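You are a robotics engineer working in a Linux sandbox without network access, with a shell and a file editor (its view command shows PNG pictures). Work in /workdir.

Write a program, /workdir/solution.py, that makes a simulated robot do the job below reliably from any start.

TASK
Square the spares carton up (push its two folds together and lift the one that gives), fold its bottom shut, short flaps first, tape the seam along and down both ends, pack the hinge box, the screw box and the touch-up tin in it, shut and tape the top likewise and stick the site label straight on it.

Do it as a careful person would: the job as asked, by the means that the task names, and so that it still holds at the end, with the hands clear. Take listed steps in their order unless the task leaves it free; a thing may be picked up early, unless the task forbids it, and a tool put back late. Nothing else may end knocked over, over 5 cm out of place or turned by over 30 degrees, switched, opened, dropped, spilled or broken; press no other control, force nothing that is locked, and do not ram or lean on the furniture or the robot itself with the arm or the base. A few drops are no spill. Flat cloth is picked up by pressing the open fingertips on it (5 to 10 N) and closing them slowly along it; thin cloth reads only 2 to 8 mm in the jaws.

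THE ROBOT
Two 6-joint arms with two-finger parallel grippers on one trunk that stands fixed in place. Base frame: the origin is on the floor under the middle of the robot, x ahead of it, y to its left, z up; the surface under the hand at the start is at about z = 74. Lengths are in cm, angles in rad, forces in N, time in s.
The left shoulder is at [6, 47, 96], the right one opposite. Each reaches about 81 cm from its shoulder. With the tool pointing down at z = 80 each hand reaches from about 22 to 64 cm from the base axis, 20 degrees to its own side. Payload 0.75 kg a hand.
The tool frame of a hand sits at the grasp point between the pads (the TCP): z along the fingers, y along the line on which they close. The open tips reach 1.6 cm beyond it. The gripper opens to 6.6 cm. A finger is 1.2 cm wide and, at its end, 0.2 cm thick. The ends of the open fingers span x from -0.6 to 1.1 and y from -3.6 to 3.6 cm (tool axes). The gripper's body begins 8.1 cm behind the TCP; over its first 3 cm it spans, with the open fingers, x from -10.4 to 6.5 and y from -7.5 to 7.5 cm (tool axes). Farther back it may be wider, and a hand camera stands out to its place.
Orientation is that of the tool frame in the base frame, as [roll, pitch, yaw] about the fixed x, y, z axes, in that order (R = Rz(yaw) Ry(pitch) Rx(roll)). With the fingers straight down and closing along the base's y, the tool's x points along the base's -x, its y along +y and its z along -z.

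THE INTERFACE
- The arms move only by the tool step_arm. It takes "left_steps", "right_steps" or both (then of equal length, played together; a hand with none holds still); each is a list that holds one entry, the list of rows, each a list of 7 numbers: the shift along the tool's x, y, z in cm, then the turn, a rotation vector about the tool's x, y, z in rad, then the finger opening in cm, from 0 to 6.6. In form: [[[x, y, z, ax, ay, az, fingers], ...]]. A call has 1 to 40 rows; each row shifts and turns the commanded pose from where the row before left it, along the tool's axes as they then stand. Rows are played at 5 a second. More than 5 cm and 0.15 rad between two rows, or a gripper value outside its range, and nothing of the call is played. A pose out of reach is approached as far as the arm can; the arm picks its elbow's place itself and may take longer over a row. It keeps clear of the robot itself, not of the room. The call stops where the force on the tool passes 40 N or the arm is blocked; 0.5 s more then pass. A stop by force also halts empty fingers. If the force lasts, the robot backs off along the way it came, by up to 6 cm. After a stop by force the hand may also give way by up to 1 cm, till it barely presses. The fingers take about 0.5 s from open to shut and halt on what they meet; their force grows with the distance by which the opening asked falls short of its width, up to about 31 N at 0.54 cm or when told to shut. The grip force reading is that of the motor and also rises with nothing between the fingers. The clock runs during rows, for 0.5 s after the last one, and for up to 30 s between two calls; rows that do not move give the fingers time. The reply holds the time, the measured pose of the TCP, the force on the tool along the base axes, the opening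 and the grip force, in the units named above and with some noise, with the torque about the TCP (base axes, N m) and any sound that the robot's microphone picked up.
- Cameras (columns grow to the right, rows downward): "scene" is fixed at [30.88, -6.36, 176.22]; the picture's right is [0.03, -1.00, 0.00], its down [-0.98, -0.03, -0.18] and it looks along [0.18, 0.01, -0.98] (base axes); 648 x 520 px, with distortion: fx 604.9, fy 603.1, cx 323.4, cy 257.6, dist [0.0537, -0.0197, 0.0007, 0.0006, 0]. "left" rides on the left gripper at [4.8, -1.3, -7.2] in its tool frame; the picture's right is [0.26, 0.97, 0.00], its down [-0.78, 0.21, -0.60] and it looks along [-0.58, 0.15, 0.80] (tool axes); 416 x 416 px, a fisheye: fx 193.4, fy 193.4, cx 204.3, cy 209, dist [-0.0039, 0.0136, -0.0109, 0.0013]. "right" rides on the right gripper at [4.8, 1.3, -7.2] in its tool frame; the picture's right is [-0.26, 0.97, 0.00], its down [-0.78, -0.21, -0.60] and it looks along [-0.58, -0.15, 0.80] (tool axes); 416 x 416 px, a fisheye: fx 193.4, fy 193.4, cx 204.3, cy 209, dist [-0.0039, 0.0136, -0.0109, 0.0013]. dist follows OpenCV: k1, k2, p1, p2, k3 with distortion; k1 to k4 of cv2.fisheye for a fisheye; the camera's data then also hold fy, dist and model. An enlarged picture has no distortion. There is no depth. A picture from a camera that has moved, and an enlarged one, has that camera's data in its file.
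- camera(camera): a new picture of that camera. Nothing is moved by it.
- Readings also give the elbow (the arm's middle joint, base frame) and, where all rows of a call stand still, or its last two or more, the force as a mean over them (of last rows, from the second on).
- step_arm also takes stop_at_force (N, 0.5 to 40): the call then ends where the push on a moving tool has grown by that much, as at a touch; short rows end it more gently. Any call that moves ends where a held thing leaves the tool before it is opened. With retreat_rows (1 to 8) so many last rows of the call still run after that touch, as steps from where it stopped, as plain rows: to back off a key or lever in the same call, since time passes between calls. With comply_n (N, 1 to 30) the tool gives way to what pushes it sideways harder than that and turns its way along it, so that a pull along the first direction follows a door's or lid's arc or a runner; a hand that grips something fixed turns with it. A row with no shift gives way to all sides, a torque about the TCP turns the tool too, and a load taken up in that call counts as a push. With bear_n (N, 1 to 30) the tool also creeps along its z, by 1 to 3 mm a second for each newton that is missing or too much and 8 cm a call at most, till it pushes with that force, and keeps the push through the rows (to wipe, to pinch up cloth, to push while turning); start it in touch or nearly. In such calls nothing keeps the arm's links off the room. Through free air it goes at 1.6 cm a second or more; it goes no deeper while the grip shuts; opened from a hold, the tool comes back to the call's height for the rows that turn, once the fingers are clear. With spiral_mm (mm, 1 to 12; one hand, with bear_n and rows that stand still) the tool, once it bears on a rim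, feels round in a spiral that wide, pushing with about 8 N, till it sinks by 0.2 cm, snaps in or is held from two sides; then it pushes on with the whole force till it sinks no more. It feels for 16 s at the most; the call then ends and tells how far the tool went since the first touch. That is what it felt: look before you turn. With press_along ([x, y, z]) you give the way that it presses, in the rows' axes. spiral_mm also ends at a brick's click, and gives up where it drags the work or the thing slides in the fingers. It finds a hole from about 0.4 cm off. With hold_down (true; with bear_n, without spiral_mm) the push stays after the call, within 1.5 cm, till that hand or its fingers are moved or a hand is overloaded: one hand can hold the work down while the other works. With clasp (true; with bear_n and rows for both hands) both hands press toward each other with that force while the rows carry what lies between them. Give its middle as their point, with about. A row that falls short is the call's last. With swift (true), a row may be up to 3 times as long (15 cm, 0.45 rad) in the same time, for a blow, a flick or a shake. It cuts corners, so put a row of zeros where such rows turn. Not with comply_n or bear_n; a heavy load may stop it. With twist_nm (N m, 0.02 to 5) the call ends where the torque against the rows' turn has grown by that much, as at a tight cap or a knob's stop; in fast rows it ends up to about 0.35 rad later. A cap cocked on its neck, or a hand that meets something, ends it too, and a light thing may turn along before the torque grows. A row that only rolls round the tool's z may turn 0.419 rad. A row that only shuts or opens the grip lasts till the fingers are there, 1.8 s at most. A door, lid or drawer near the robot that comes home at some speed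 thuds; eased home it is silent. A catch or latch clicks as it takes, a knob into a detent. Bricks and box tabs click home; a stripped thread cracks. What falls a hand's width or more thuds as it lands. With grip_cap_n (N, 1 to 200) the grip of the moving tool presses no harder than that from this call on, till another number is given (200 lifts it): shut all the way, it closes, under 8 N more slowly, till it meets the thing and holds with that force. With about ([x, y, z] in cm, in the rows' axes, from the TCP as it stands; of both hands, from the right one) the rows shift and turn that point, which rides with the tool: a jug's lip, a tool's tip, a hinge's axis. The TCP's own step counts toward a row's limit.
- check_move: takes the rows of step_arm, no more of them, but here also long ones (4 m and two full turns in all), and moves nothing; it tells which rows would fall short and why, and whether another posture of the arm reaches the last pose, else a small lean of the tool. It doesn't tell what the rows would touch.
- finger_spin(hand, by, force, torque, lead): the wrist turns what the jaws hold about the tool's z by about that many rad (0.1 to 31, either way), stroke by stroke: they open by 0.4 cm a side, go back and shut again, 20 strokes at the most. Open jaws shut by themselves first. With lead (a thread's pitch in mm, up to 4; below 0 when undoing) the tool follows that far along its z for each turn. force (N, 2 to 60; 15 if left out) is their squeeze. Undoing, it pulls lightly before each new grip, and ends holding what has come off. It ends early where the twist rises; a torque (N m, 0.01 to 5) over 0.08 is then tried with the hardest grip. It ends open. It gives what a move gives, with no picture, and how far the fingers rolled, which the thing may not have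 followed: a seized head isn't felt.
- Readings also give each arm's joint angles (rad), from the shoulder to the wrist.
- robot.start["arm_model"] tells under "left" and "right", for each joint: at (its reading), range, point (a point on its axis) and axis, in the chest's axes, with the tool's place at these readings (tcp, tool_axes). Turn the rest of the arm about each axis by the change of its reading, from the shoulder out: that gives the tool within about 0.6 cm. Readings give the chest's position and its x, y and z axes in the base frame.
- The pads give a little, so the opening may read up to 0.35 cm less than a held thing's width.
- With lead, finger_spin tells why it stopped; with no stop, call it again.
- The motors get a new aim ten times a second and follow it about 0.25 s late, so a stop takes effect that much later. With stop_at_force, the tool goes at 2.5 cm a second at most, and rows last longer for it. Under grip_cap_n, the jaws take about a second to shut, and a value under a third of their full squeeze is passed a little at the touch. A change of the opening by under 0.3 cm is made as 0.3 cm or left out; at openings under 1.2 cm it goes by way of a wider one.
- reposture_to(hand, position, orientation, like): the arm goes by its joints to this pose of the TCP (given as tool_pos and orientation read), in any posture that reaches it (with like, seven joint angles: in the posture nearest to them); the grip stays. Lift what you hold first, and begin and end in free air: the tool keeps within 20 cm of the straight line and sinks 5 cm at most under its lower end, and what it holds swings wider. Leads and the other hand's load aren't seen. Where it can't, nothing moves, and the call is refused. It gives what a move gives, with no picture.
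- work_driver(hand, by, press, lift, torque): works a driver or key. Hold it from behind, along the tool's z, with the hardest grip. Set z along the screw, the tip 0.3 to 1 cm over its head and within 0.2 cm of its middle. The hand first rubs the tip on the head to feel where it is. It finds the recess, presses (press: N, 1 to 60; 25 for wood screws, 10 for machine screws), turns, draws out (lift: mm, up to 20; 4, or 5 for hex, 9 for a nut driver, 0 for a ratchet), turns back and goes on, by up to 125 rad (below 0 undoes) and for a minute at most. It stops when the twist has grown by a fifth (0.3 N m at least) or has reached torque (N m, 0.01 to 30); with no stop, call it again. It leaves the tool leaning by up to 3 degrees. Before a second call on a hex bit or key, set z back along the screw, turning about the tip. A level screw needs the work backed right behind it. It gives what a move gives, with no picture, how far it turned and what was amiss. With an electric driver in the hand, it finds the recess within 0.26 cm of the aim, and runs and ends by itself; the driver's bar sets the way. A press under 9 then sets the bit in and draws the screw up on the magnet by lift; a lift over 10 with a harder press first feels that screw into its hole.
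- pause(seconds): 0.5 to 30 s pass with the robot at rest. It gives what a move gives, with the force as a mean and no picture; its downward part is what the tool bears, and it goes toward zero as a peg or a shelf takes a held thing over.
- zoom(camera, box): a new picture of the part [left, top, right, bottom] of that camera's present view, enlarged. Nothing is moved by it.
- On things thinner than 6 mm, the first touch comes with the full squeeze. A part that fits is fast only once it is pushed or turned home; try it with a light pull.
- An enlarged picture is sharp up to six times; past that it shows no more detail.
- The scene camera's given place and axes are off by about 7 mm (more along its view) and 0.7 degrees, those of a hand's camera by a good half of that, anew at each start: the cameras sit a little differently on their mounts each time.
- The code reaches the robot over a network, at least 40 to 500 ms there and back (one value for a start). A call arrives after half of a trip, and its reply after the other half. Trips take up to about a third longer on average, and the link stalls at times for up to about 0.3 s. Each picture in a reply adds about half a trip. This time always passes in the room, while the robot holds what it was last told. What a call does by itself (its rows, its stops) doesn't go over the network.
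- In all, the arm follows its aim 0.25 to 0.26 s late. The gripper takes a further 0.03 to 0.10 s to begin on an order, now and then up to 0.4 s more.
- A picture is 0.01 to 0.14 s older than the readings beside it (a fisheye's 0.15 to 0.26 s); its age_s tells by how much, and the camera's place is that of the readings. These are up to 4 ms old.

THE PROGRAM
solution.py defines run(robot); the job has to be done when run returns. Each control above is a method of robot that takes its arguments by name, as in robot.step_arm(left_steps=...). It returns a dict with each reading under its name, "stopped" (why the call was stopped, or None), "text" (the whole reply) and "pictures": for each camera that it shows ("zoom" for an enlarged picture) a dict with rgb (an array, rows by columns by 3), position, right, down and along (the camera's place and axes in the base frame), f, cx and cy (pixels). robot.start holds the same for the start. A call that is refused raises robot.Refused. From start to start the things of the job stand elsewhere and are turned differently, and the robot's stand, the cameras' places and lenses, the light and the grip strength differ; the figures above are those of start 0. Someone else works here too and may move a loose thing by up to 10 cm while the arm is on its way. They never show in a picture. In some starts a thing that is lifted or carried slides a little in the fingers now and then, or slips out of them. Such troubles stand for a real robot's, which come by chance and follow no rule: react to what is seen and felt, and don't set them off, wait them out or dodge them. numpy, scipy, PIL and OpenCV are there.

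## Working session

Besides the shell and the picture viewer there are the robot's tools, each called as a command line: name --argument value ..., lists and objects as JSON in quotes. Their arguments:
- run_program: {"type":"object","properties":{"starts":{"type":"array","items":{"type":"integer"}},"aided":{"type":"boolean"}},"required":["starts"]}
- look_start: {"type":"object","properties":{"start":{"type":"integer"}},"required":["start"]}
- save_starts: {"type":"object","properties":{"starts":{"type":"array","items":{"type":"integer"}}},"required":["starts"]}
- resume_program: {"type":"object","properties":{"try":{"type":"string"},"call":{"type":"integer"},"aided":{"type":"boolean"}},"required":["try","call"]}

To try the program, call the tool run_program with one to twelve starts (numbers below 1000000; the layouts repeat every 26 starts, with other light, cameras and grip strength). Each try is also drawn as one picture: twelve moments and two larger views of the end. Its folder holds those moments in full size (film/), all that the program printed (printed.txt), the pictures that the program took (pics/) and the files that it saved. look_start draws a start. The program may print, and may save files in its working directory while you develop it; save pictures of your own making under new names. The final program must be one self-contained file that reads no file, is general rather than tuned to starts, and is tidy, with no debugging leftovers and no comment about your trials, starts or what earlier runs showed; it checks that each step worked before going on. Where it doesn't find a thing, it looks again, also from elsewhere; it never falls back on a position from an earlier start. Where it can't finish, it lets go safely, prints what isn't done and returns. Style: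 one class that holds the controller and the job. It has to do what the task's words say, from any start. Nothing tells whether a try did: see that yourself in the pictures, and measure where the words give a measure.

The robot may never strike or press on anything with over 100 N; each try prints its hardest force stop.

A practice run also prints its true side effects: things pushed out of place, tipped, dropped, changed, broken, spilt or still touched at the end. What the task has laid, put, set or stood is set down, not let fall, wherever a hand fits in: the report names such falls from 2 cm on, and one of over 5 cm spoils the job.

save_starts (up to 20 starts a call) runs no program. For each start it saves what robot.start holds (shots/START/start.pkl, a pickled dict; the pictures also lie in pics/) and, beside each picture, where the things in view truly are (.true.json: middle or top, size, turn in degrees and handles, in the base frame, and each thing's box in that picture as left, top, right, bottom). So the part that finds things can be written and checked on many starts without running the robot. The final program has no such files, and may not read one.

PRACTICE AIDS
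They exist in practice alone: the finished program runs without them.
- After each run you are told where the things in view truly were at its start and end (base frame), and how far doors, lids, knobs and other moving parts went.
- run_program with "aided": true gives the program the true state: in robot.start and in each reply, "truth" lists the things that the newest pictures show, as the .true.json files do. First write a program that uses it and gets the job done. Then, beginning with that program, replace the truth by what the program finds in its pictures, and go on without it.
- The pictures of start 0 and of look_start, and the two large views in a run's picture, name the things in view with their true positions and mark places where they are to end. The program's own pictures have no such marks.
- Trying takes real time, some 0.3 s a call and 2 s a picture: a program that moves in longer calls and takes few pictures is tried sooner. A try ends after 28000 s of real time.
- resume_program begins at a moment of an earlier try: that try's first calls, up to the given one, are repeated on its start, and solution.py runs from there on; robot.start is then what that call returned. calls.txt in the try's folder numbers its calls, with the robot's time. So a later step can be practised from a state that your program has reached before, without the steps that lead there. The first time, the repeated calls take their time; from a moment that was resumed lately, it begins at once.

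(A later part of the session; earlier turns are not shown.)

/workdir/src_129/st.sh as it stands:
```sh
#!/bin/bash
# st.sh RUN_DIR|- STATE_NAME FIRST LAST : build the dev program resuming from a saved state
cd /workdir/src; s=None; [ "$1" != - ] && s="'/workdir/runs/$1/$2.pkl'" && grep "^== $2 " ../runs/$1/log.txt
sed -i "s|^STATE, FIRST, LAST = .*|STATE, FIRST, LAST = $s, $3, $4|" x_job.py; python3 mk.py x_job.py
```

```bash
cd /workdir/src; sed -n 1,300p 60_job.py
```

```text
    # ------------------------------------------------------------ making room

    def plan(self):
        """Chooses where on this bench each part of the work is done."""
        def shutting(state, spot):
            rim, later = placed(spot, RIM[state]), placed(spot + DRIFT[state], RIM[state])
            return [*tucking(rim), *closing(later), *taping(state, spot + DRIFT[state], gun_grip(), NEAR[state]),
                    dict(rests=footprint(spot), passes=hull(placed(spot), 18, 0)), *(labelling(later, label_grip()) if state == 'upright' else ())]

        def starting(state, spot):
            return creasing(state, np.r_[spot[:3], 90]) + carrying(state, spot, at['shut', state])

        def turning(spot):
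            return sliding(at['shut', 'inverted'], spot) + flipping(spot, spot) + carrying('upright', spot, spot, SPLAY)[:5]

        def filling(spot):
            return packing('hinge box', spot)[:3] + packing('screw box', spot)[:3]
        at, feeder = self.stations, self.spots['label'][:2]
        at['gun'] = self.spots['gun']
        for name, script, usual in (
                (('shut', 'inverted'), lambda spot: shutting('inverted', spot), (38, -11, 148)),
                (('shut', 'upright'), lambda spot: shutting('upright', spot), (40.5, -11.5, 146)),
                ('square', lambda v: squaring(v[:3], v[3]), (44.5, np.clip(self.spots['flat'][1], -14, -6), 0, 1)),
                (('crease', 'inverted'), lambda v: standing_up(np.r_[at['square'][:3], 76], v[3:], v[:3])[4:] + starting('inverted', v),
                 (*np.clip(feeder - (16, 18), (36, -5), (39, -2)), 90, *np.clip(feeder - (21, 22), (33, -12), (38, -2)), 1)),
                ('flip', turning, (40, -10, 175)),
                (('crease', 'upright'), lambda spot: carrying('upright', at['flip'], spot) + filling(spot) + starting('upright', spot), (40, -2, 90))):
            at[name] = self.arrange(script, usual)
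            self.reserve(script(at[name]))
        self.planned['packing'] = block(placed(at['crease', 'upright']), [27, 20, 40])

    def reserve(self, script):
        """Adds what a script sweeps near the table to the zone that is kept free of the goods."""
        balls = np.vstack([self.zone, *self.trace(script)[2]])
        self.zone = balls[balls[:, 2] - balls[:, 3] < TABLE + 7]

    def serves(self, spot, station, script, slack):
        """Whether a script that is planned for a station can be played at this spot with no more than this loss of room."""
        here, there = (self.margins(script(place), FIXED) for place in (spot, station))
        return change(spot, station) < 1 or abs(spot[2] - station[2]) < 8 and np.all(here > np.minimum(there, 1.8) - slack)

    def make_room(self, script=()):
        """Sets aside the goods that lie in the way of the work, this script included, or where the carton would keep the hand from them."""
        def in_the_way(name):
            room = min(gap(self.zone, self.obstacles[name]) - 1.5, self.best_hold(name, True, ('plate', 'label', 'packing'))[1] - 0.3)
            return room < -self.parked.count(name) ** 2
        self.reserve(script)
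        for _ in range(6):
            crowding = list(filter(in_the_way, GOODS))
            if not crowding:
                return
            name = max(crowding, key=lambda name: min(1, self.best_hold(name, False)[1]))
            self.park(name, self.pick(name, False))
        raise RuntimeError('the goods are still in the way')

    def free_spot(self, name, hold):
        """A free spot, not far off, for the thing in the left hand."""
        def worth(spot):
            outline = app(placed(spot), ring)
            balls = np.column_stack([outline, np.zeros(len(outline))])
            room = min(outline[:, 0].min() - self.edges[0], self.edges[1] - outline[:, 1].max(), 58 - norm((spot - shoulder('left'))[:2]),
                       gap(self.zone, bulk(name, spot)) - 1.5, gap(balls, self.planned['packing']) - 8,
                       *(gap(balls, self.obstacles[other]) - 2 for other in ('label', 'carton', *GOODS) if other in self.obstacles))
            return min(room, 2.5) - 0.02 * norm((spot - self.spots[name])[:2])
        ring = np.array(list(itertools.product((-0.5, 0, 0.5), (-0.5, 0.5), [0.5]))) * GOODS[name]
        spots = [np.array(spot) for spot in itertools.product(np.arange(self.edges[0] + 4, 62, 2), np.arange(self.edges[1] - 4.5, 12, -2), (0, 90))]
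        options = [(spot + [0, 0, turn],) for spot in sorted(spots, key=worth, reverse=True)[:15] for turn in (0, 180)]
        return self.choose(lambda spot: parking(name, spot, hold), options, self.obstacles.keys() - {'table'})[0][0]

    def best_hold(self, name, to_pack, names=None):
        """The hold on one of the goods and the way to lift it that keep clear of all else, and the room that they leave."""
        spot, length = self.spots[name], GOODS[name][0]
        away = -2.5 * Rz(self.spots['label'][2])[:, 0]
        turns = sorted(range(0, 360, 30) if name == 'tin' else (0, 180), key=lambda turn: abs(wrap(spot[2] + turn + 20)))
        alongs = [0] if name == 'tin' else np.array((0.7, 0.4, 1) if to_pack else (0, 1, -1)) * 0.35 * (length - 5)
        styles = itertools.product((0, 16, -16), (0 * away, away), alongs, [PITCH] if to_pack else [0, 19, 35], turns)
        options = [(goods_hold(name, along, turn, pitch), draw, tilt) for tilt, draw, along, pitch, turn in styles]
        return self.choose(functools.partial(taking, name, spot), options, names or self.obstacles.keys() - {'table', name})

    def pick(self, name, to_pack):
        """Takes one of the goods with the left hand; gives the hand's pose in the thing's frame."""
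        def script():
            if not chosen or change(chosen['spot'], self.spots[name]) >= 1.5:
                chosen.update(spot=self.spots[name], style=self.best_hold(name, to_pack)[0])
            return taking(name, self.spots[name], *chosen['style'])
        chosen = {}
        steps = self.approach(name, script, 'left')
        self.play(steps, 1, 4)
        self.check_width(name)
        hold = chosen['style'][0] @ inv(self.aim('left')) @ self.tool('left')
        del self.obstacles[name]
        self.in_hand, self.load['left'] = (name, hold), goods_load(name, hold)
        self.play(steps[4:])
        return hold

    def check_width(self, name):
        if abs(self.width('left') - GOODS[name][1] - 0.05) > 0.6:
            raise RuntimeError(f'the {name} is not in the jaws')

    def put(self, name, script):
        try:
            self.play(script, 0, 3)
            self.check_width(name)
            if (self.tool('left') - self.aim('left'))[2, 3] > 1.3:
                raise RuntimeError(f'the {name} did not come down to its place')
        except RuntimeError:
            if self.tool('left')[2, 3] < script[0]['left'][2, 3] - 2:
                self.move(left=script[0]['left'], speed=8)
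            raise
        self.leave(*self.in_hand)
        self.play(script, 3)

    def leave(self, name, hold):
        """Notes that the thing which the left hand carried now lies under that hand."""
        T, self.in_hand = self.tool('left') @ inv(hold), None
        self.note(name, np.r_[T[:2, 3], math.degrees(math.atan2(T[1, 0], T[0, 0]))])

    def park(self, name, hold):
        self.put(name, parking(name, self.free_spot(name, hold), hold))
        self.parked.append(name)
        self.find(name, [self.look('left')], 5)

    # ------------------------------------------------------------ making up the carton

    def bring_flat(self):
        """Brings the flat carton to where both hands can square it."""
        def direct(spot):
            return self.best(functools.partial(dragging, spot, station), DRAGS, FIXED)

        def by_way_of(step):
            via = self.spots['flat'] + step
            return dragging(self.spots['flat'], via, {'right': (0, -9, 1.3)}) + direct(via)

        def script():
            spot, steps = self.spots['flat'], direct(self.spots['flat'])
            if self.margins(steps, ('label', 'gun')).min() > -1.5 or change(spot, station) < 4:
                return steps
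            return self.best(by_way_of, [(6 * Rz(heading)[0],) for heading in range(0, 360, 45)], FIXED)[:4]
        station, aside = self.stations['square'][:3], self.stations['square'][3]
        for slack in np.linspace(0.7, 1.6, 7):
            if self.serves(self.locate('flat'), station, lambda spot: squaring(spot, aside), slack):
                return
            self.make_room(script())
            self.play(self.approach('flat', script))
            self.note('flat', station)
            self.withdraw()
        raise RuntimeError('the flat carton does not follow the hands')

    def lever(self):
        """Pushes the folds together and lifts the right one. Pushed too low, it does not give; too high, the pad slips over it."""
        def span():
            return norm(app(self.tool('left'), [0.6, 0, 1.6]) - app(self.tool('right'), BLADE))
        height = 1.0
        for _ in range(8):
            self.bring_flat()
            self.make_room(squaring(self.spots['flat'], self.stations['square'][3]))
            self.play(self.approach('flat', lambda: squeezing(self.spots['flat'], height)))
            spot, shut = self.spots['flat'], span()
            if shut > 39.5:
                self.play(levering(spot))
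                if 37.8 < span() < shut - 0.9:
                    return np.r_[spot, 35]
                self.play(lowering(spot), 0, 1)
            height += 0.11 if span() > 39.5 else -0.14
            self.play(lowering(spot), 1)
            self.withdraw()
        raise RuntimeError('the flat carton does not give')

    def square_up(self):
        def script():
            steps = propping(self.spots['lying'])
            if self.margins(steps, FIXED).min() < -0.8:
                raise RuntimeError('there is no room for the hands by the half open carton')
            return steps
        if self.state == 'lying' and self.spots['lying'][3] < 12:
            self.note('flat', self.spots['lying'][:3])
        if self.state == 'flat':
            spot = self.lever()
        elif self.spots['lying'][3] > 55:
            return
        else:
            self.play(self.approach('lying', script))
            spot = self.spots['lying']
        aside = self.choose(squaring, [(spot[:3], aside) for aside in range(13)], FIXED)[0][1]
        if self.transform(raising(spot, aside), 'lying', np.r_[beside(spot, aside)[:3], 75])[3] < 55:
            raise RuntimeError('the carton did not stay open')

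    def transform(self, script, state, spot):
        """Plays a script that is to leave the carton in another state at this spot, and finds it there."""
        self.spots[state], self.possible = spot, (self.state, state)
        self.play(script)
        self.note(state, spot)
        self.withdraw()
        if self.identify() != state:
            raise RuntimeError(f'the carton is still {self.state}')
        return self.spots[state]

    def review(self, state, spot):
        """Takes the hands away and finds the carton, which should now be in this state at this spot."""
        self.note(state, spot)
        self.withdraw()
        return self.locate(state)

    def inspect(self, along, across):
        """Finds the shut carton with the right hand's camera aimed at this point of its lid."""
        self.travel('right', self.above('right', app(placed(self.spots[self.state], RIM[self.state]), [along, across, 0])), 6.6)
        return self.locate(self.state)

    def stand_up(self):
        def script(style):
            return standing_up(self.spots['lying'], style[:3], station, style[3])
        home, station = self.stations['square'][:3], self.stations['crease', 'inverted']
        if self.state == 'lying':
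            for slack in (0.5, 0.8, 1.1):
                if abs(self.spots['lying'][1] - home[1]) < 1.5 or self.serves(self.spots['lying'], home, gripping, slack):
                    break
                self.play(self.approach('lying', lambda: shoving(self.spots['lying'], home)))
                self.review('lying', np.r_[home, self.spots['lying'][3]])
            style = self.arrange(script, (*station[3:], PINCH))
            self.transform(self.approach('lying', lambda: script(style)), 'inverted', np.r_[station[:3], 90, 0, 0, 0, 0])

    def carry(self, purpose, splay=0):
        """Brings the open carton to its station for this purpose."""
        def script():
            return self.best(functools.partial(carrying, state, self.spots[state], station, splay), zip((35, 45, 55)))
        state, station = self.state, self.stations[purpose, self.state]
        for tolerance in (1, 1.3, 2):
            if change(self.spots[state], station) < tolerance:
                return
            self.play(self.approach(state, script))
            self.review(state, np.r_[station[:3], self.spots[state][3:]])
        raise RuntimeError('the carton does not stay where it is put')

    def fold_shorts(self):
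        state = self.state
        self.carry('crease')
        self.play(self.approach(state, lambda: creasing(state, self.spots[state])))
        spot = self.review(state, np.r_[self.spots[state][:4], [RESTING[state]] * 2, self.spots[state][6:]])
        points = [app(flap(placed(spot, RIM[state]), i, RESTING[state]), [along, 0, 4]) for i in (0, 1) for along in (-3, 0, 3)]
        self.confirm('lit card', points, 'the short flaps did not stay down')

    def fold_longs(self):
        """Folds the long flaps over the short ones; the left hand goes on holding them."""
        state = self.state
        if self.spots[state][7] < 20:
            self.carry('shut')
            self.play(self.approach(state, lambda: tucking(placed(self.spots[state], RIM[state]))))
            if self.locate(state, np.r_[self.spots[state][:4], 82, 82, 0, 30])[7] < 20:
                raise RuntimeError('the first long flap did not go over the short ones')
        spot = self.spots[state]
        self.note(state, np.r_[spot[:6], 25, 40])
        self.play(self.best(closing, itertools.product([placed(spot, RIM[state])], (45, 37, 30), (15, 0, 25))))
        self.note(state, np.r_[spot[:3], [90] * 5])
        self.find_seam()

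    def find_seam(self):
        state = self.state
        rim = placed(self.inspect(-6, 2), RIM[state])
        for side in (-1, 1):
            self.confirm('lit card', app(rim, [(x, side * y, 0) for x in (-2, 0) for y in (1, 2)]), 'the long flaps are not shut')
        plain, across, turn = max(self.seam(view, rim) for view in self.latest if view['camera'] != 'left')
        if plain > 2:
            self.note(state, self.spots[state] + np.r_[across * rim[:2, 1], turn, [0] * 5])

    def turn_over(self):
        def script(spot):
            return flipping(spot, station)

        def across(spot):
            return self.best(sliding, itertools.product([spot], [station], (0, -12, 12), (32, 42, 22)))

        def along(spot):
            return drawing('inverted', spot, station)
        station = self.stations['flip']
        if self.state == 'inverted':
            for slack, shifting in ((0.8, across), (0.9, along), (1, across), (1.2, along)):
                if self.serves(self.spots['inverted'], station, script, slack):
                    break
                self.play(self.approach('inverted', lambda: shifting(self.spots['inverted'])))
                self.review('inverted', np.r_[station, [90] * 5])
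            self.make_room(script(self.spots['inverted']))
            self.transform(self.approach('inverted', lambda: script(self.spots['inverted'])), 'upright', np.r_[station, 90, 0, 0, 0, 0])
        self.carry('crease', SPLAY)

    def pack(self, name):
        if np.any(np.abs(app(inv(placed(self.spots['upright'])), placed(self.spots[name])[:3, 3])) > (11, 7.5, 1)):
            self.carry('crease')
            hold = self.pick(name, True)
            self.put(name, self.approach('upright', lambda: packing(name, self.spots['upright'], hold[2, 3])))
        del self.obstacles[name]

    # ------------------------------------------------------------ tape and label

    def take_gun(self):
        self.set_gun_right()
        steps = self.approach('gun', lambda: self.best(fetching, itertools.product([self.spots['gun']], TWISTS, ROLLS), NEAR_GUN), 'right')
        if change(self.spots['gun'], self.stations['gun']) > 5:  # someone has given it a new place
            self.stations['gun'] = self.spots['gun']
        self.play(steps, 1, 5)
```

```bash
cd /workdir/src; sed -n 300,564p 60_job.py; cat 90_run.py; cat 45_planning.py
```

```text
        self.play(steps, 1, 5)
        if not 1.6 < self.width('right') < 2.6:
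            raise RuntimeError('the gun is not in the jaws')
        del self.obstacles['gun']
        self.grip_on_gun = gun_grip()
        self.play(steps, 5)

    def check_grip(self):
        """Sees how the gun now sits in the right hand."""
        views = [self.look('right'), self.look('scene')]
        T = gun_grip(self.prised()) @ inv(self.tool('right'))
        views[0]['arms'], views[1]['arms'] = np.zeros((0, 4)), carried(T, views[1]['arms'][:-len(GUN_BALLS) - 8])
        for view in views:
            view.update(mount=T @ self.eye(view), camera='known')
        spots, shares = max((self.fit(views, {'slip': (0, 0, swing)}, (1.2, 0.7, 0.4, 0.2, 0.15)) for swing in (-12, -3, 6, 16, 28, 40)),
                            key=lambda result: result[1]['slip'] - 0.006 * abs(result[0]['slip'][2]))
        if shares['slip'] < 0.3 or not 1.6 < self.width('right') < 2.6:
            raise RuntimeError('the gun has slipped')
        self.grip_on_gun = inv(slipped(spots['slip'])) @ gun_grip()
        self.load['right'] = gun_load(self.grip_on_gun)

    def lay_gun_down(self):
        options = [(self.stations['gun'] + [0, 0, turn], self.grip_on_gun, roll) for turn in TWISTS for roll in (*ROLLS, 0)]
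        option = self.choose(returning, options, NEAR_GUN)[0]
        self.play(returning(*option))
        self.note('gun', option[0])

    def set_gun_right(self):
        """Slides the gun back to its place if it has come to lie elsewhere; where the wrist cannot turn so far, in stages."""
        def style():
            start = self.spots['gun']
            way = np.r_[(home - start)[:2], wrap(home[2] - start[2])]
            ends = [start + way * share for share in (1, (1, 1, 0.5), (1, 1, 0), 0.5)]
            return self.choose(shunting, ((start, end, turn, *lean) for lean in LEANS for end in ends for turn in (0, 180)), NEAR_GUN)[0]
        home = self.stations['gun']
        for _ in range(6):
            if change(self.spots['gun'], home) < 4:
                return
            self.approach('gun', lambda: shunting(*style()), 'right')
            option = style()
            self.play(shunting(*option))
            self.note('gun', option[1])
            self.withdraw('right')
            self.locate('gun')
        raise RuntimeError('the gun does not stay in its place')

    def tape_script(self):
        """The script for taping, in the style that suits this bench and the way in which the gun now sits in the hand."""
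        self.check_grip()
        if self.grip_on_gun[2, 2] > -cos(20):
            raise RuntimeError('the gun has swung too far in the jaws')
        script = functools.partial(taping, self.state, self.spots[self.state], self.grip_on_gun, near=NEAR[self.state])
        for name, values in TAPING.items():
            (value,), _ = self.choose(lambda value: script(**{name: value}), zip(values), ('plate', 'label', 'leaflet'))
            script = functools.partial(script, **{name: value})
        return script

    def prised(self):
        """How far the gun is turned between the jaws, to judge by their width."""
        return 48 * max(0, self.width('right') - 2.2)

    def lay_tape(self, script, number, aside):
        """Plays a step of the taping, and again harder and to each side till the tape is heard to take; gives how far aside that was."""
        rips, step = self.heard.count('rip'), script(prised=self.prised(), aside=aside)[number]
        self.play([step])
        if 'rolls' not in step or self.heard.count('rip') > rips:
            return aside
        if step['rolls'][2] < 0 and all('rolls' in script()[number + i] for i in (-1, 1)) and self.prised() > 3:  # the roller has run ahead
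            return aside
        for gain, more in ((1.25, 0), (1.25, 1.1), (1.25, -1.1), (1.5, 0), (1.5, 1.6), (1.5, -1.6)):
            steps = script(prised=self.prised(), aside=aside + more)
            self.play(retracing(steps[number - 1], steps[number], gain if self.prised() < 5 else 1.1))
            if self.heard.count('rip') > rips:
                return aside + more
        return None

    def tape(self):
        """Tapes the carton. One silent stretch may have been laid along with the one before it, but not two."""
        self.move(push={'left': -26 * Z})
        self.take_gun()
        self.play(self.tape_script()(), 0, 1)
        script, aside, silent, self.heard = self.tape_script(), 0, True, []
        for number, step in list(enumerate(script()))[1:]:
            taken = self.lay_tape(script, number, aside)
            if taken is None and silent:
                raise RuntimeError('the tape does not take')
            if 'rolls' in step:
                aside, silent = (aside, True) if taken is None else (taken, False)
        if 'snap' not in self.heard:
            raise RuntimeError('the tape was not cut')

    def shut(self):
        self.fold_longs()
        self.attempt(self.tape, self.find_seam, ['right'])

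    def lay_gun_aside(self):
        if self.load['right']['weight']:
            self.check_grip()
            self.lay_gun_down()
        self.withdraw()
        self.locate('gun')
        self.set_gun_right()

    def check_tape(self):
        """Looks the tape over, and lays a second strip if the first has left a stretch bare."""
        self.lay_gun_aside()
        if not self.taped():
            self.report('a stretch of the tape is missing')
            self.withdraw()
            self.play(steadying(placed(self.spots[self.state], RIM[self.state])))
            self.find_seam()
            self.attempt(self.tape, self.find_seam, ['right'])
            self.lay_gun_aside()
            if not self.taped():
                print('A stretch of the tape still seems to be missing.')
        self.withdraw()

    def taped(self):
        """Whether the tape is seen down both ends and along the seam."""
        rim, across = placed(self.spots[self.state], RIM[self.state]), (-1.2, 1.2, -5, 5)
        seam, end = grid(np.arange(-11, 12), across, 0), grid((-1.2, -3, -4.9), across, 12.2)[..., ::-1]
        sights = {hand: self.choose(peering, itertools.product([hand], [rim], (15, 30, 45, 55)), self.obstacles) for hand in HANDS}
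        hands = [hand for hand in HANDS if sights[hand][1] > -2]
        for hand in hands:
            self.play(peering(*sights[hand][0]))
        self.locate(self.state)
        if any(self.band(view, end * (SIDE[view['camera']], 1, 1)) < 1 for view in self.latest if view['camera'] in hands):
            return False
        if self.band(self.latest[-1], seam) < 0.3:
            self.inspect(0, 0)
        return any(self.band(view, seam) >= 0.3 for view in self.latest)

    def band(self, view, points):
        """In what share of these rows of points on the carton a view shows the first two browner than the last two."""
        maps, weights = self.overhead([view], app(placed(self.spots[self.state], RIM[self.state]), points), ['rosy'])
        return np.mean((maps['rosy'] @ (0.5, 0.5, -0.5, -0.5) > 0.022) & (weights[0].min(axis=1) > 0.4))

    def clear_feeder(self):
        """Chooses how to take the label, and draws the carton aside if it is in the way of that."""
        def sequel(turn, step):
            return drawing('upright', start, start + step) * bool(step.any()) + labelling(placed(start + step, RIM['upright']), label_grip(turn))

        def roomy(turn, step):
            return gap(swept[turn], bulk('upright', start + step)) > min(3, 1 + norm(step))
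        peels = {turn: peeling(self.spots['label'], label_grip(turn)) for turn in (-15, -30, -45)}
        rooms = {turn: min(0.8, self.margins(script, ['plate']).min()) for turn, script in peels.items()}
        swept = {turn: np.vstack(self.trace(peels[turn])[2]) for turn in peels if rooms[turn] == max(rooms.values())}
        steps = np.pad(list(itertools.product(range(-8, 9, 2), range(-26, 1, 2))), ((0, 0), (0, 6)))
        options = sorted(itertools.product(swept, steps), key=lambda option: norm(option[1]) - 0.6 * option[0])
        for _ in range(4):
            start = self.spots['upright']
            (turn, step), _ = self.choose(sequel, (option for option in options if roomy(*option)), FIXED)
            if not step.any():
                return label_grip(turn)
            self.play(self.approach('upright', lambda: drawing('upright', self.spots['upright'], start + step)))
            self.review('upright', start + step)
        raise RuntimeError('the carton is still in front of the feeder')

    def peel_label(self):
        self.load['left'] = NO_LOAD
        self.grip_on_label = self.clear_feeder()
        steps = self.approach('label', lambda: peeling(self.spots['label'], self.grip_on_label))
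        self.play(steps, 0, 4)
        if self.width('left') > 0.35:
            raise RuntimeError('the jaws have caught the feeder')
        self.play(steps, 4)

    def lay_label(self):
        """Hangs the label over the lid, sets it straight and lays it down."""
        def script():
            return labelling(placed(self.spots['upright'], RIM['upright']), self.grip_on_label)
        self.inspect(-4, -5)
        self.play(self.approach('upright', script), 0, 2)
        for _ in range(4):
            error = self.label_error('hanging label', LABEL_START, self.looks('upright'))
            if change(error, (0, 0, 0)) < 0.5:
                break
            self.grip_on_label = inv(placed(0.65 * error, 0)) @ self.grip_on_label
            self.play(script(), 0, 2)
        self.play(script(), 2)

    def stick_label(self):
        if self.grip_on_label is None or self.seek('label', self.spots['label'], [self.look('scene')])[0] > 0.55:
            self.peel_label()
        if self.load['left'] is LABEL_LOAD:
            self.lay_label()
        self.withdraw('left')
        self.play(smoothing(placed(self.spots['upright'], RIM['upright'])))
        self.inspect(-4, -3)
        if change(self.label_error('stuck label', LABEL_START + 1.6 * X, self.latest), (0, 0, 0)) > 2:
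            print('The label is on the carton, but not straight.')
        self.withdraw()

    def label_error(self, name, place, views):
        """How far the label's near edge is off this place on the lid, and how far it is turned against the seam."""
        carton = self.spots['upright']
        frame = placed(carton) @ pose(place)
        spots, shares = max((self.fit(views, {name: np.r_[frame[:2, 3], carton[2] + turn]}, (2, 1.2, 0.7, 0.4, 0.3)) for turn in (180, 165, 195, 150, 210)),
                            key=lambda result: result[1][name])
        if shares[name] < 0.3:
            raise RuntimeError('the label is not over the carton')
        return np.r_[app(inv(frame), [*spots[name][:2], 0])[:2], wrap(spots[name][2] - carton[2] - 180)]

    # ------------------------------------------------------------ the whole job

    def let_go(self, hands):
        """Frees the hands from the work; what they carry is put down first."""
        with contextlib.suppress(RuntimeError):
            self.relax(*hands)
        loaded = [hand for hand in hands if self.load[hand]['weight'] and self.width(hand) > 1.2]
        empty = [hand for hand in hands if hand not in loaded and self.load[hand] is not LABEL_LOAD]
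        self.load.update(dict.fromkeys(empty, NO_LOAD))
        dropped = self.in_hand if 'left' in empty else None
        if dropped:
            self.leave(*dropped)
        self.move(jaws={hand: np.clip(self.width(hand) + 1, 3, 6.6) if hand in empty else self.jaw[hand] for hand in hands}, wait=2)
        for hand in hands:
            with contextlib.suppress(RuntimeError):
                self.move(**{hand: shifted(back(self.aim(hand), 3), 3 * Z)}, speed=8)
            if hand == 'left' and hand in loaded:
                self.park(*self.in_hand)
            elif hand in loaded:
                with contextlib.suppress(RuntimeError):
                    self.check_grip()
                self.lay_gun_down()
            self.withdraw(hand)
        if dropped:
            self.find(dropped[0], [self.look('scene')])
        if self.stations and 'gun' not in self.obstacles:
            self.locate('gun', reach=24)

    def attempt(self, step, check, hands=HANDS, tries=5):
        """Does a step; after a mishap it frees these hands, checks how things stand and starts the step anew."""
        for number in range(tries):
            try:
                if number:
                    self.let_go(hands)
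                if number and self.stations:
                    check()
                return step()
            except RuntimeError as mishap:
                if number == tries - 1:
                    raise
                self.report(mishap)

    def report(self, mishap):
        print(f'Trying again, as {mishap}.')

    def work(self):
        steps = [('look the bench over', self.survey), ('plan the work', self.plan), ('make room', self.make_room),
                 ('square the carton up', self.square_up), ('stand it bottom up', self.stand_up),
                 ('fold the short bottom flaps', self.fold_shorts), ('shut and tape the bottom', self.shut),
                 ('check the bottom tape', self.check_tape), ('turn the carton over', self.turn_over),
                 *((f'pack the {name}', functools.partial(self.pack, name)) for name in GOODS),
                 ('fold the short top flaps', self.fold_shorts), ('shut and tape the top', self.shut), ('check the top tape', self.check_tape),
                 ('stick the label on', self.stick_label)]
        for number, (_, step) in enumerate(steps):
            try:
                self.attempt(step, self.identify)
            except Exception as mishap:
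                print(f'Stopping, as {mishap}. Not done: {", ".join(what for what, _ in steps[number:])}.')
                with contextlib.suppress(RuntimeError):
                    self.let_go(HANDS)
                return
        print('The carton is packed, taped and labelled.')


def run(robot):
    Packer(robot).work()

    # ------------------------------------------------------------ planning

    def trace(self, script):
        """Follows a script on paper: the postures for its free steps, what each pose has to spare (cm) and the balls that it sweeps."""
        postures, spares, swept = {}, [], []
        for hand in HANDS:
            runs, jaw, load = [], self.jaw[hand], self.load[hand]
            for number, step in enumerate(script):
                jaw, poses = step.get('jaws', {}).get(hand, jaw), step.get(hand, [])
                for T in [poses] if isinstance(poses, np.ndarray) else poses:
                    load = step.get('load', load)
                    if step.get('free') or not runs:
                        runs.append((number, []))
                    runs[-1][1].append((inv(footing(hand, self.errors[hand])) @ T, jaw, load))
            for number, run in runs:
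                qs, spare = self.chain(hand, [T for T, _, _ in run], 0)
                if min(spare) < 1:
                    qs, spare = max((qs, spare), self.chain(hand, [T for T, _, _ in run], 1), key=lambda option: np.minimum(option[1], 1).sum())
                postures[number] = qs[0]
                for room, q, (_, jaw, load) in zip(spare, qs, run):
                    swept.append(self.balls(hand, q, jaw, load))
                    spares.append(min(room, strength(hand, q, load['weight']), gap(swept[-1][:HAND_BALLS], STAND['plate']) + 0.9))
        swept += [np.insert(step['passes'], 3, step.get('sway', 0), axis=1) for step in script if 'passes' in step]
        return postures, spares, swept

    def chain(self, hand, poses, flipped):
        qs, spare = [ik(hand, poses[0], flipped)[0]], []
        for T in poses:
            q, reach = ik_near(hand, T, qs[-1])
            qs.append(q)
            bend = (q[4] - np.array([0, self.errors[hand][4]])) * (-1 if flipped else 1)
            wrist = min(np.interp(bend.min(), (-2, 0.07, 0.14, 0.27, 2), (-40, 0.6, 1.3, 2, 40)), 2.5 * (math.pi - abs(q[3] - qs[-2][3])))
            spare.append(min(reach + 0.3, 25 * self.room(hand, q), wrist))
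        return qs[1:], spare

    def margins(self, script, names):
        """All that a script has to spare: in reach, which weighs most, from these obstacles and on the table's top."""
        _, spares, swept = self.trace(script)
        starts, balls = np.cumsum([0] + [len(b) for b in swept[:-1]]), np.vstack(swept)
        clear = np.min([gaps(balls, obstacle) for name, obstacle in (self.obstacles | self.planned).items() if name in names], axis=0)
        support = [step['rests'][:, 0].min() - self.edges[0] + 3.5 for step in script if 'rests' in step]
        return np.r_[np.minimum(spares, 4 * np.array(spares) - 4.4), np.minimum.reduceat(clear, starts), support]

    def arrange(self, script, usual):
        """The values (x, y, yaw, ...) near the usual ones that leave the script most room."""
        def values(x):
            return np.array(usual) + (x - 10) * np.array([2, 2, 4, 2, 2, 2])[:len(x)]

        def shortfalls(x):
            return np.r_[np.maximum(0, 2 - self.margins(script(values(x)), FIXED)) ** 1.5, 0.1 * (x - 10)]
        results = []
        for first in ((0, 0), (-2, -2), (0, -3), (-1, 2), (0, 4)):
            results.append(least_squares(shortfalls, 10 + np.pad(first, (0, len(usual) - 2)), diff_step=0.003, x_scale=0.1,
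                                         xtol=0.003, ftol=0.02, max_nfev=12))
            if results[-1].fun.max() < 2.5:
                break
        return values(min(results, key=lambda result: result.cost).x)

    def choose(self, script, options, names):
        """The first of the options that leaves the script room enough, else the one that leaves most; and that room."""
        best = (math.inf,)
        for option in options:
            margins = self.margins(script(*option), names)
            if margins.min() > 0.8:
                return option, margins.min()
            best = min(best, ((np.maximum(0, 1.5 - margins) ** 6).sum(), option, margins.min()), key=lambda entry: entry[0])
        return best[1:]

    def best(self, script, options, names=('plate', 'label', 'leaflet')):
        return script(*self.choose(script, options, names)[0])

    def play(self, script, first=0, last=None):
        """Carries out a script, or this part of it."""
        postures, spares, _ = self.trace(script)
        if min(spares, default=1) < 0.6:
            raise RuntimeError('the work is out of reach')
        shifts = dict.fromkeys(HANDS, 0 * Z)
        for number, step in list(enumerate(script))[first:last]:
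            hand = 'left' if 'left' in step else 'right'
            self.load[hand] = step.get('load', self.load[hand])
            if step.get('free'):
                jaw = step.get('jaws', self.jaw)[hand]
                if jaw != self.jaw[hand] or np.abs(postures[number] - self.q[hand]) @ SWEEP > 5:
                    self.travel(hand, postures[number], jaw)
            else:
                self.move(**{key: [shifted(T, shifts[key]) for T in np.reshape(value, (-1, 4, 4))] if key in HANDS else value
                             for key, value in step.items() if key not in REMARKS})
            self.settle(*step.get('settle', ()))
            for hand in step.get('feel', ()):
                shifts[hand] = (self.tool(hand) - self.aim(hand))[2, 3] * Z
                if shifts[hand][2] > 0.4:
                    raise RuntimeError(f'the {hand} hand did not come down to the table')
            if any(not 0.05 < self.width(hand) < 0.9 for hand in step.get('holding', ())):
                raise RuntimeError('a flap is not in the jaws')
```

```bash
cd /workdir/src; ./st.sh 129_start234158 4 4 6; cat x_job.py; grep -n "def closing" -A42 25_scripts.py; grep -n "def tucking" -A30 25_scripts.py
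```

```text
== 4 call 125 t 244

REPLAN, PEEK = False, True
LOST = ()
Dev.TRACE = ()


def run(robot):
    import traceback
    b = Dev(robot, STATE)
    if STATE and FIRST > 1 and REPLAN: b.plan(); log(b.stations)
    if STATE and STATE.endswith('t.pkl') and STATE[-6].isdigit(): b.fold_longs = lambda: (b.__dict__.pop('fold_longs'), b.find_seam())
    if STATE and FIRST > 1: b.stations.setdefault('gun', b.stations.get(('gun', 'inverted'), b.spots['gun']))
    if STATE and LOST:
        b.now = robot.start; b.catch_up({'text': 'now the measured one'}, {}); b.jaw['right'] = 0; b.obstacles.pop('gun', None); b.let_go(LOST)
    try:
        b.work()
    except KeyboardInterrupt:
        pass
    except Exception as e:
        log('FAILED', repr(e), [(t.name, t.lineno) for t in traceback.extract_tb(e.__traceback__)][1:])


STATE, FIRST, LAST = '/workdir/runs/129_start234158/4.pkl', 4, 6
267:def closing(rim, lean=45, swing=15):
268-    """Folds both long flaps down and leaves the left hand's spread fingers holding them; lean and swing are the right hand's."""
269-    def left(*angles):
270-        return [nudging(rim, 3, angle, 0, 38, 35, 5.9) for angle in angles]
271-
272-    def right(*angles):
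273-        return [nudging(rim, 2, angle, 1, lean, swing) for angle in angles]
274-
275-    def backing(away):
276-        return shifted(nudging(rim, 2, 0, 1, lean, swing, -1.8), away * across)
277-
278-    def straddle(angle):
279-        return tip_at(app(flap(rim, 3, angle), [5, -0.3, 6.3]) + 2.45 * across, rim[:3, :3] @ axes(-X - Z, -Z), (0.6, 0, 1.6))
280-    across = rim[:3, 1]
281-    return [dict(left=left(-5)[0], jaws={'left': 0}, free=True), dict(right=backing(3), jaws={'right': 0}, free=True),
282-            dict(left=left(15, 30, 45, 60, 75, 90), right=[backing(1), backing(0)], speed=6),
283-            dict(push={'left': -22 * Z}),
284-            dict(right=[backing(1.5), *right(-12, 3)], speed=8),
285-            dict(right=right(20, 35, 50, 65, 80, 90), speed=6,
286-                 push={'right': [-a * across - b * Z for a, b in ((6, 2), (6, 4), (5, 6), (3, 8), (1, 9), (0, 18))],
287-                       'left': [a * across - 22 * Z for a in (3, 3, 3, 2, 0, 0)]}),
288-            dict(left=left(75, 60, 35, 15), push=unloaded('left'), speed=8),
289-            dict(left=[shifted(left(15)[0], 4 * Z), shifted(straddle(30), 6 * Z), straddle(30)], jaws={'left': 4.6}),
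290-            dict(left=[straddle(angle) for angle in (50, 65, 80, 90)], speed=6,
291-                 push={'left': [a * across - b * Z for a, b in ((1, 1), (2, 4), (1, 8), (0, 12))]}),
292-            dict(right=back(right(90)[0], 8), push={'right': 0 * Z, 'left': -26 * Z})]
293-
294-
295-def steadying(rim):
296-    """The left hand bears on the lid, clear of the seam."""
297-    hold = nudging(rim, 3, 90, 3, 43, 25, 3.1)
298-    return [dict(left=back(hold, 5), jaws={'left': 0}, free=True), dict(left=hold, speed=8), dict(push={'left': -19 * Z})]
299-
300-
301-def taping(state, spot, grip, near, far=(141, 0), heel=0, prised=0, aside=0):
302-    """Rolls the gun up the far end, along the seam and down the near end, and tips its blade into the tape; the left hand keeps the carton still.
303-
304-    Far (with a swing that brings the wrist nearer) and near (with a tilt) set the gun's slopes at the ends, heel is its tilt on the lid.
305-    Unless it lies well back at the ends, the push prises the jaws open; prised is how far that has turned it in them.
306-    """
307-    def roller(along, up, slope, tilt=0):
308-        R = Rz(np.interp(along, (-11, -5), (-far[1], 0))) @ Rx(tilt) @ axes(Y, -X * cos(slope) - Z * sin(slope))
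309-        return rim @ tip_at([along, aside, up], R, ROLLER) @ grip
245:def tucking(rim):
246-    """The right hand holds both short flaps down, one with a fingertip and one with the other finger's back, while the left folds a long flap over them."""
247-    def pinch(angle):
248-        return pinching(flap(rim, 3, angle), 9.5, 6.3, 65)
249-
250-    def pressing(angle, up=0, across=-2, lean=12):
251-        point = app(flap(pose(), 0, angle), [across, -0.2, 7]) + up * Z
252-        return rim @ tip_at(point, Ry(-np.interp(angle, (90, 98), (10, 26))) @ axes(-Z * cos(lean) - Y * sin(lean), Y), (0, 3.3, 1.6))
253-    return [dict(left=back(pinch(0), 6), jaws={'left': 4}, free=True), dict(right=pressing(60, 8, 0), jaws={'right': 6.6}, free=True),
254-            dict(left=pinch(0), speed=8),
255-            dict(jaws={'left': 0}, wait=3, grip_cap_n=200, holding=['left']),
256-            dict(right=[pressing(angle) for angle in (55, 72, 90, 98)], push={'right': np.outer((0, 0, 2, 5), -Z)}, speed=6),
257-            dict(left=[pinch(angle) for angle in (11, 22, 33)], push={'left': -5 * Z}, speed=5, holding=['left']),
258-            dict(right=[pressing(90), pressing(80)], push={'left': -2.5 * Z, 'right': 0 * Z}, speed=8),
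259-            dict(right=[pressing(80, 1, 0.5, 4), pressing(80, 11, 1.5)], speed=10),
260-            dict(right=nudging(rim, 2, -25, 1, out=8.4), jaws={'right': 0}, free=True),
261-            dict(left=[pinch(angle) for angle in (46, 59, 71)], push={'left': -2.5 * Z}, speed=6),
262-            dict(left=[pinch(angle) for angle in (55, 40)], push=unloaded('left'), speed=6),
263-            dict(jaws={'left': 3}, wait=3),
264-            dict(left=back(pinch(40), 6))]
265-
266-
267-def closing(rim, lean=45, swing=15):
268-    """Folds both long flaps down and leaves the left hand's spread fingers holding them; lean and swing are the right hand's."""
269-    def left(*angles):
270-        return [nudging(rim, 3, angle, 0, 38, 35, 5.9) for angle in angles]
271-
272-    def right(*angles):
273-        return [nudging(rim, 2, angle, 1, lean, swing) for angle in angles]
274-
275-    def backing(away):
```

resume_program --try "129_start234158" --call 125 --aided true

```text
start 234158: the program ran to its end; ended at 318 s after 35 calls; force stops 0; side effects: none; picture: runs/130_start234158/film.png
truly, at the start (base frame, cm): spares carton middle [35.9, -10.1, 74.2], turned -82.0 degrees; hinge box middle [44.5, 35.7, 75.8], turned 156.0 degrees; spares carton inside top [31.5, -10.7, 82.8], turned -82.0 degrees; screw box middle [32.9, 20.2, 75.9], turned -94.0 degrees; touch-up tin middle [55.7, 9.8, 76.0], turned 86.0 degrees; site label middle [53.5, 21.7, 81.5], turned -96.0 degrees; spares carton left wall middle [35.5, -6.6, 74.9], turned to 2.0 degrees (shut 90.0, open 0.0); spares carton left bottom flap middle [26.6, -7.8, 74.9], turned to 0.0 degrees (shut 90.0, open 0.0); spares carton front bottom flap middle [26.6, -11.4, 74.2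], turned to 0.0 degrees (shut 90.0, open 0.0); spares carton back wall middle [38.2, -27.0, 75.2], turned to 178.0 degrees (shut 90.0, open 0.0); spares carton back bottom flap middle [28.9, -28.2, 75.2], turned to 0.0 degrees (shut 90.0, open 0.0); spares carton left top flap middle [44.4, -5.5, 74.9], turned to 0.0 degrees (shut 90.0, open 0.0); spares carton front top flap middle [45.2, -8.9, 74.2], turned to 0.0 degrees (shut 90.0, open 0.0); label feeder middle [56.1, 21.4, 77.7], turned -96.0 degrees; spares carton back top flap middle [47.5, -25.7, 75.2], turned to 0.0 degrees (shut 90.0, open 0.0); red tape gun middle [45.8, -47.9, 76.9], turned 27.0 degrees
truly, at the end (base frame, cm): spares carton middle [29.4, -2.5, 87.6], turned -87.0 degrees; hinge box middle [44.5, 35.7, 75.8], turned 156.0 degrees; spares carton inside top [38.0, -2.1, 92.1], turned -87.0 degrees; screw box middle [33.1, 27.6, 75.9], turned -90.0 degrees; touch-up tin middle [59.1, 35.6, 76.0], turned 82.0 degrees; site label middle [53.5, 21.7, 81.5], turned -96.0 degrees; spares carton right wall middle [38.6, -14.5, 87.6], turned to 88.2 degrees (shut 90.0, open 0.0); spares carton right bottom flap middle [38.5, -10.4, 93.6], turned to 72.4 degrees (shut 90.0, open 0.0); red tape gun middle [45.8, -47.9, 76.9], turned 27.0 degrees; spares carton left wall middle [37.5, 9.8, 87.6], turned to 88.2 degrees (shut 90.0, open 0.0); spares carton left bottom flap middle [37.5, 5.7, 93.6], turned to 72.6 degrees (shut 90.0, open 0.0); spares carton front bottom flap middle [29.3, -2.5, 97.0], turned to -1.5 degrees (shut 90.0, open 0.0); spares carton right top flap middle [38.6, -14.5, 78.7], turned to -0.1 degrees (shut 90.0, open 0.0); spares carton back bottom flap middle [46.7, -2.2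, 97.0], turned to 0.0 degrees (shut 90.0, open 0.0)
truly, parts that move: spares carton left wall turns from 90 (shut) to 0 (open) degrees: 2 at the start, 2 to 135 on the way, 88.2 at the end; spares carton left bottom flap turns from 90 (shut) to 0 (open) degrees: 0 at the start, -17.6 to 137.3 on the way, 72.6 at the end; spares carton front bottom flap turns from 90 (shut) to 0 (open) degrees: 0 at the start, -3.8 to 0.1 on the way, -1.5 at the end; spares carton back wall turns from 90 (shut) to 0 (open) degrees: 178 at the start, 45 to 178 on the way, 91.8 at the end; spares carton back bottom flap turns from 90 (shut) to 0 (open) degrees: 0 at the start, 0 to 0 on the way, 0 at the end; spares carton left top flap turns from 90 (shut) to 0 (open) degrees: 0 at the start, 0 to 0 on the way, 0 at the end; spares carton front top flap turns from 90 (shut) to 0 (open) degrees: 0 at the start, 0 to 1 on the way, 1 at the end; spares carton back top flap turns from 90 (shut) to 0 (open) degrees: 0 at the start, 0 to 2.2 on the way, 0.3 at the end
```

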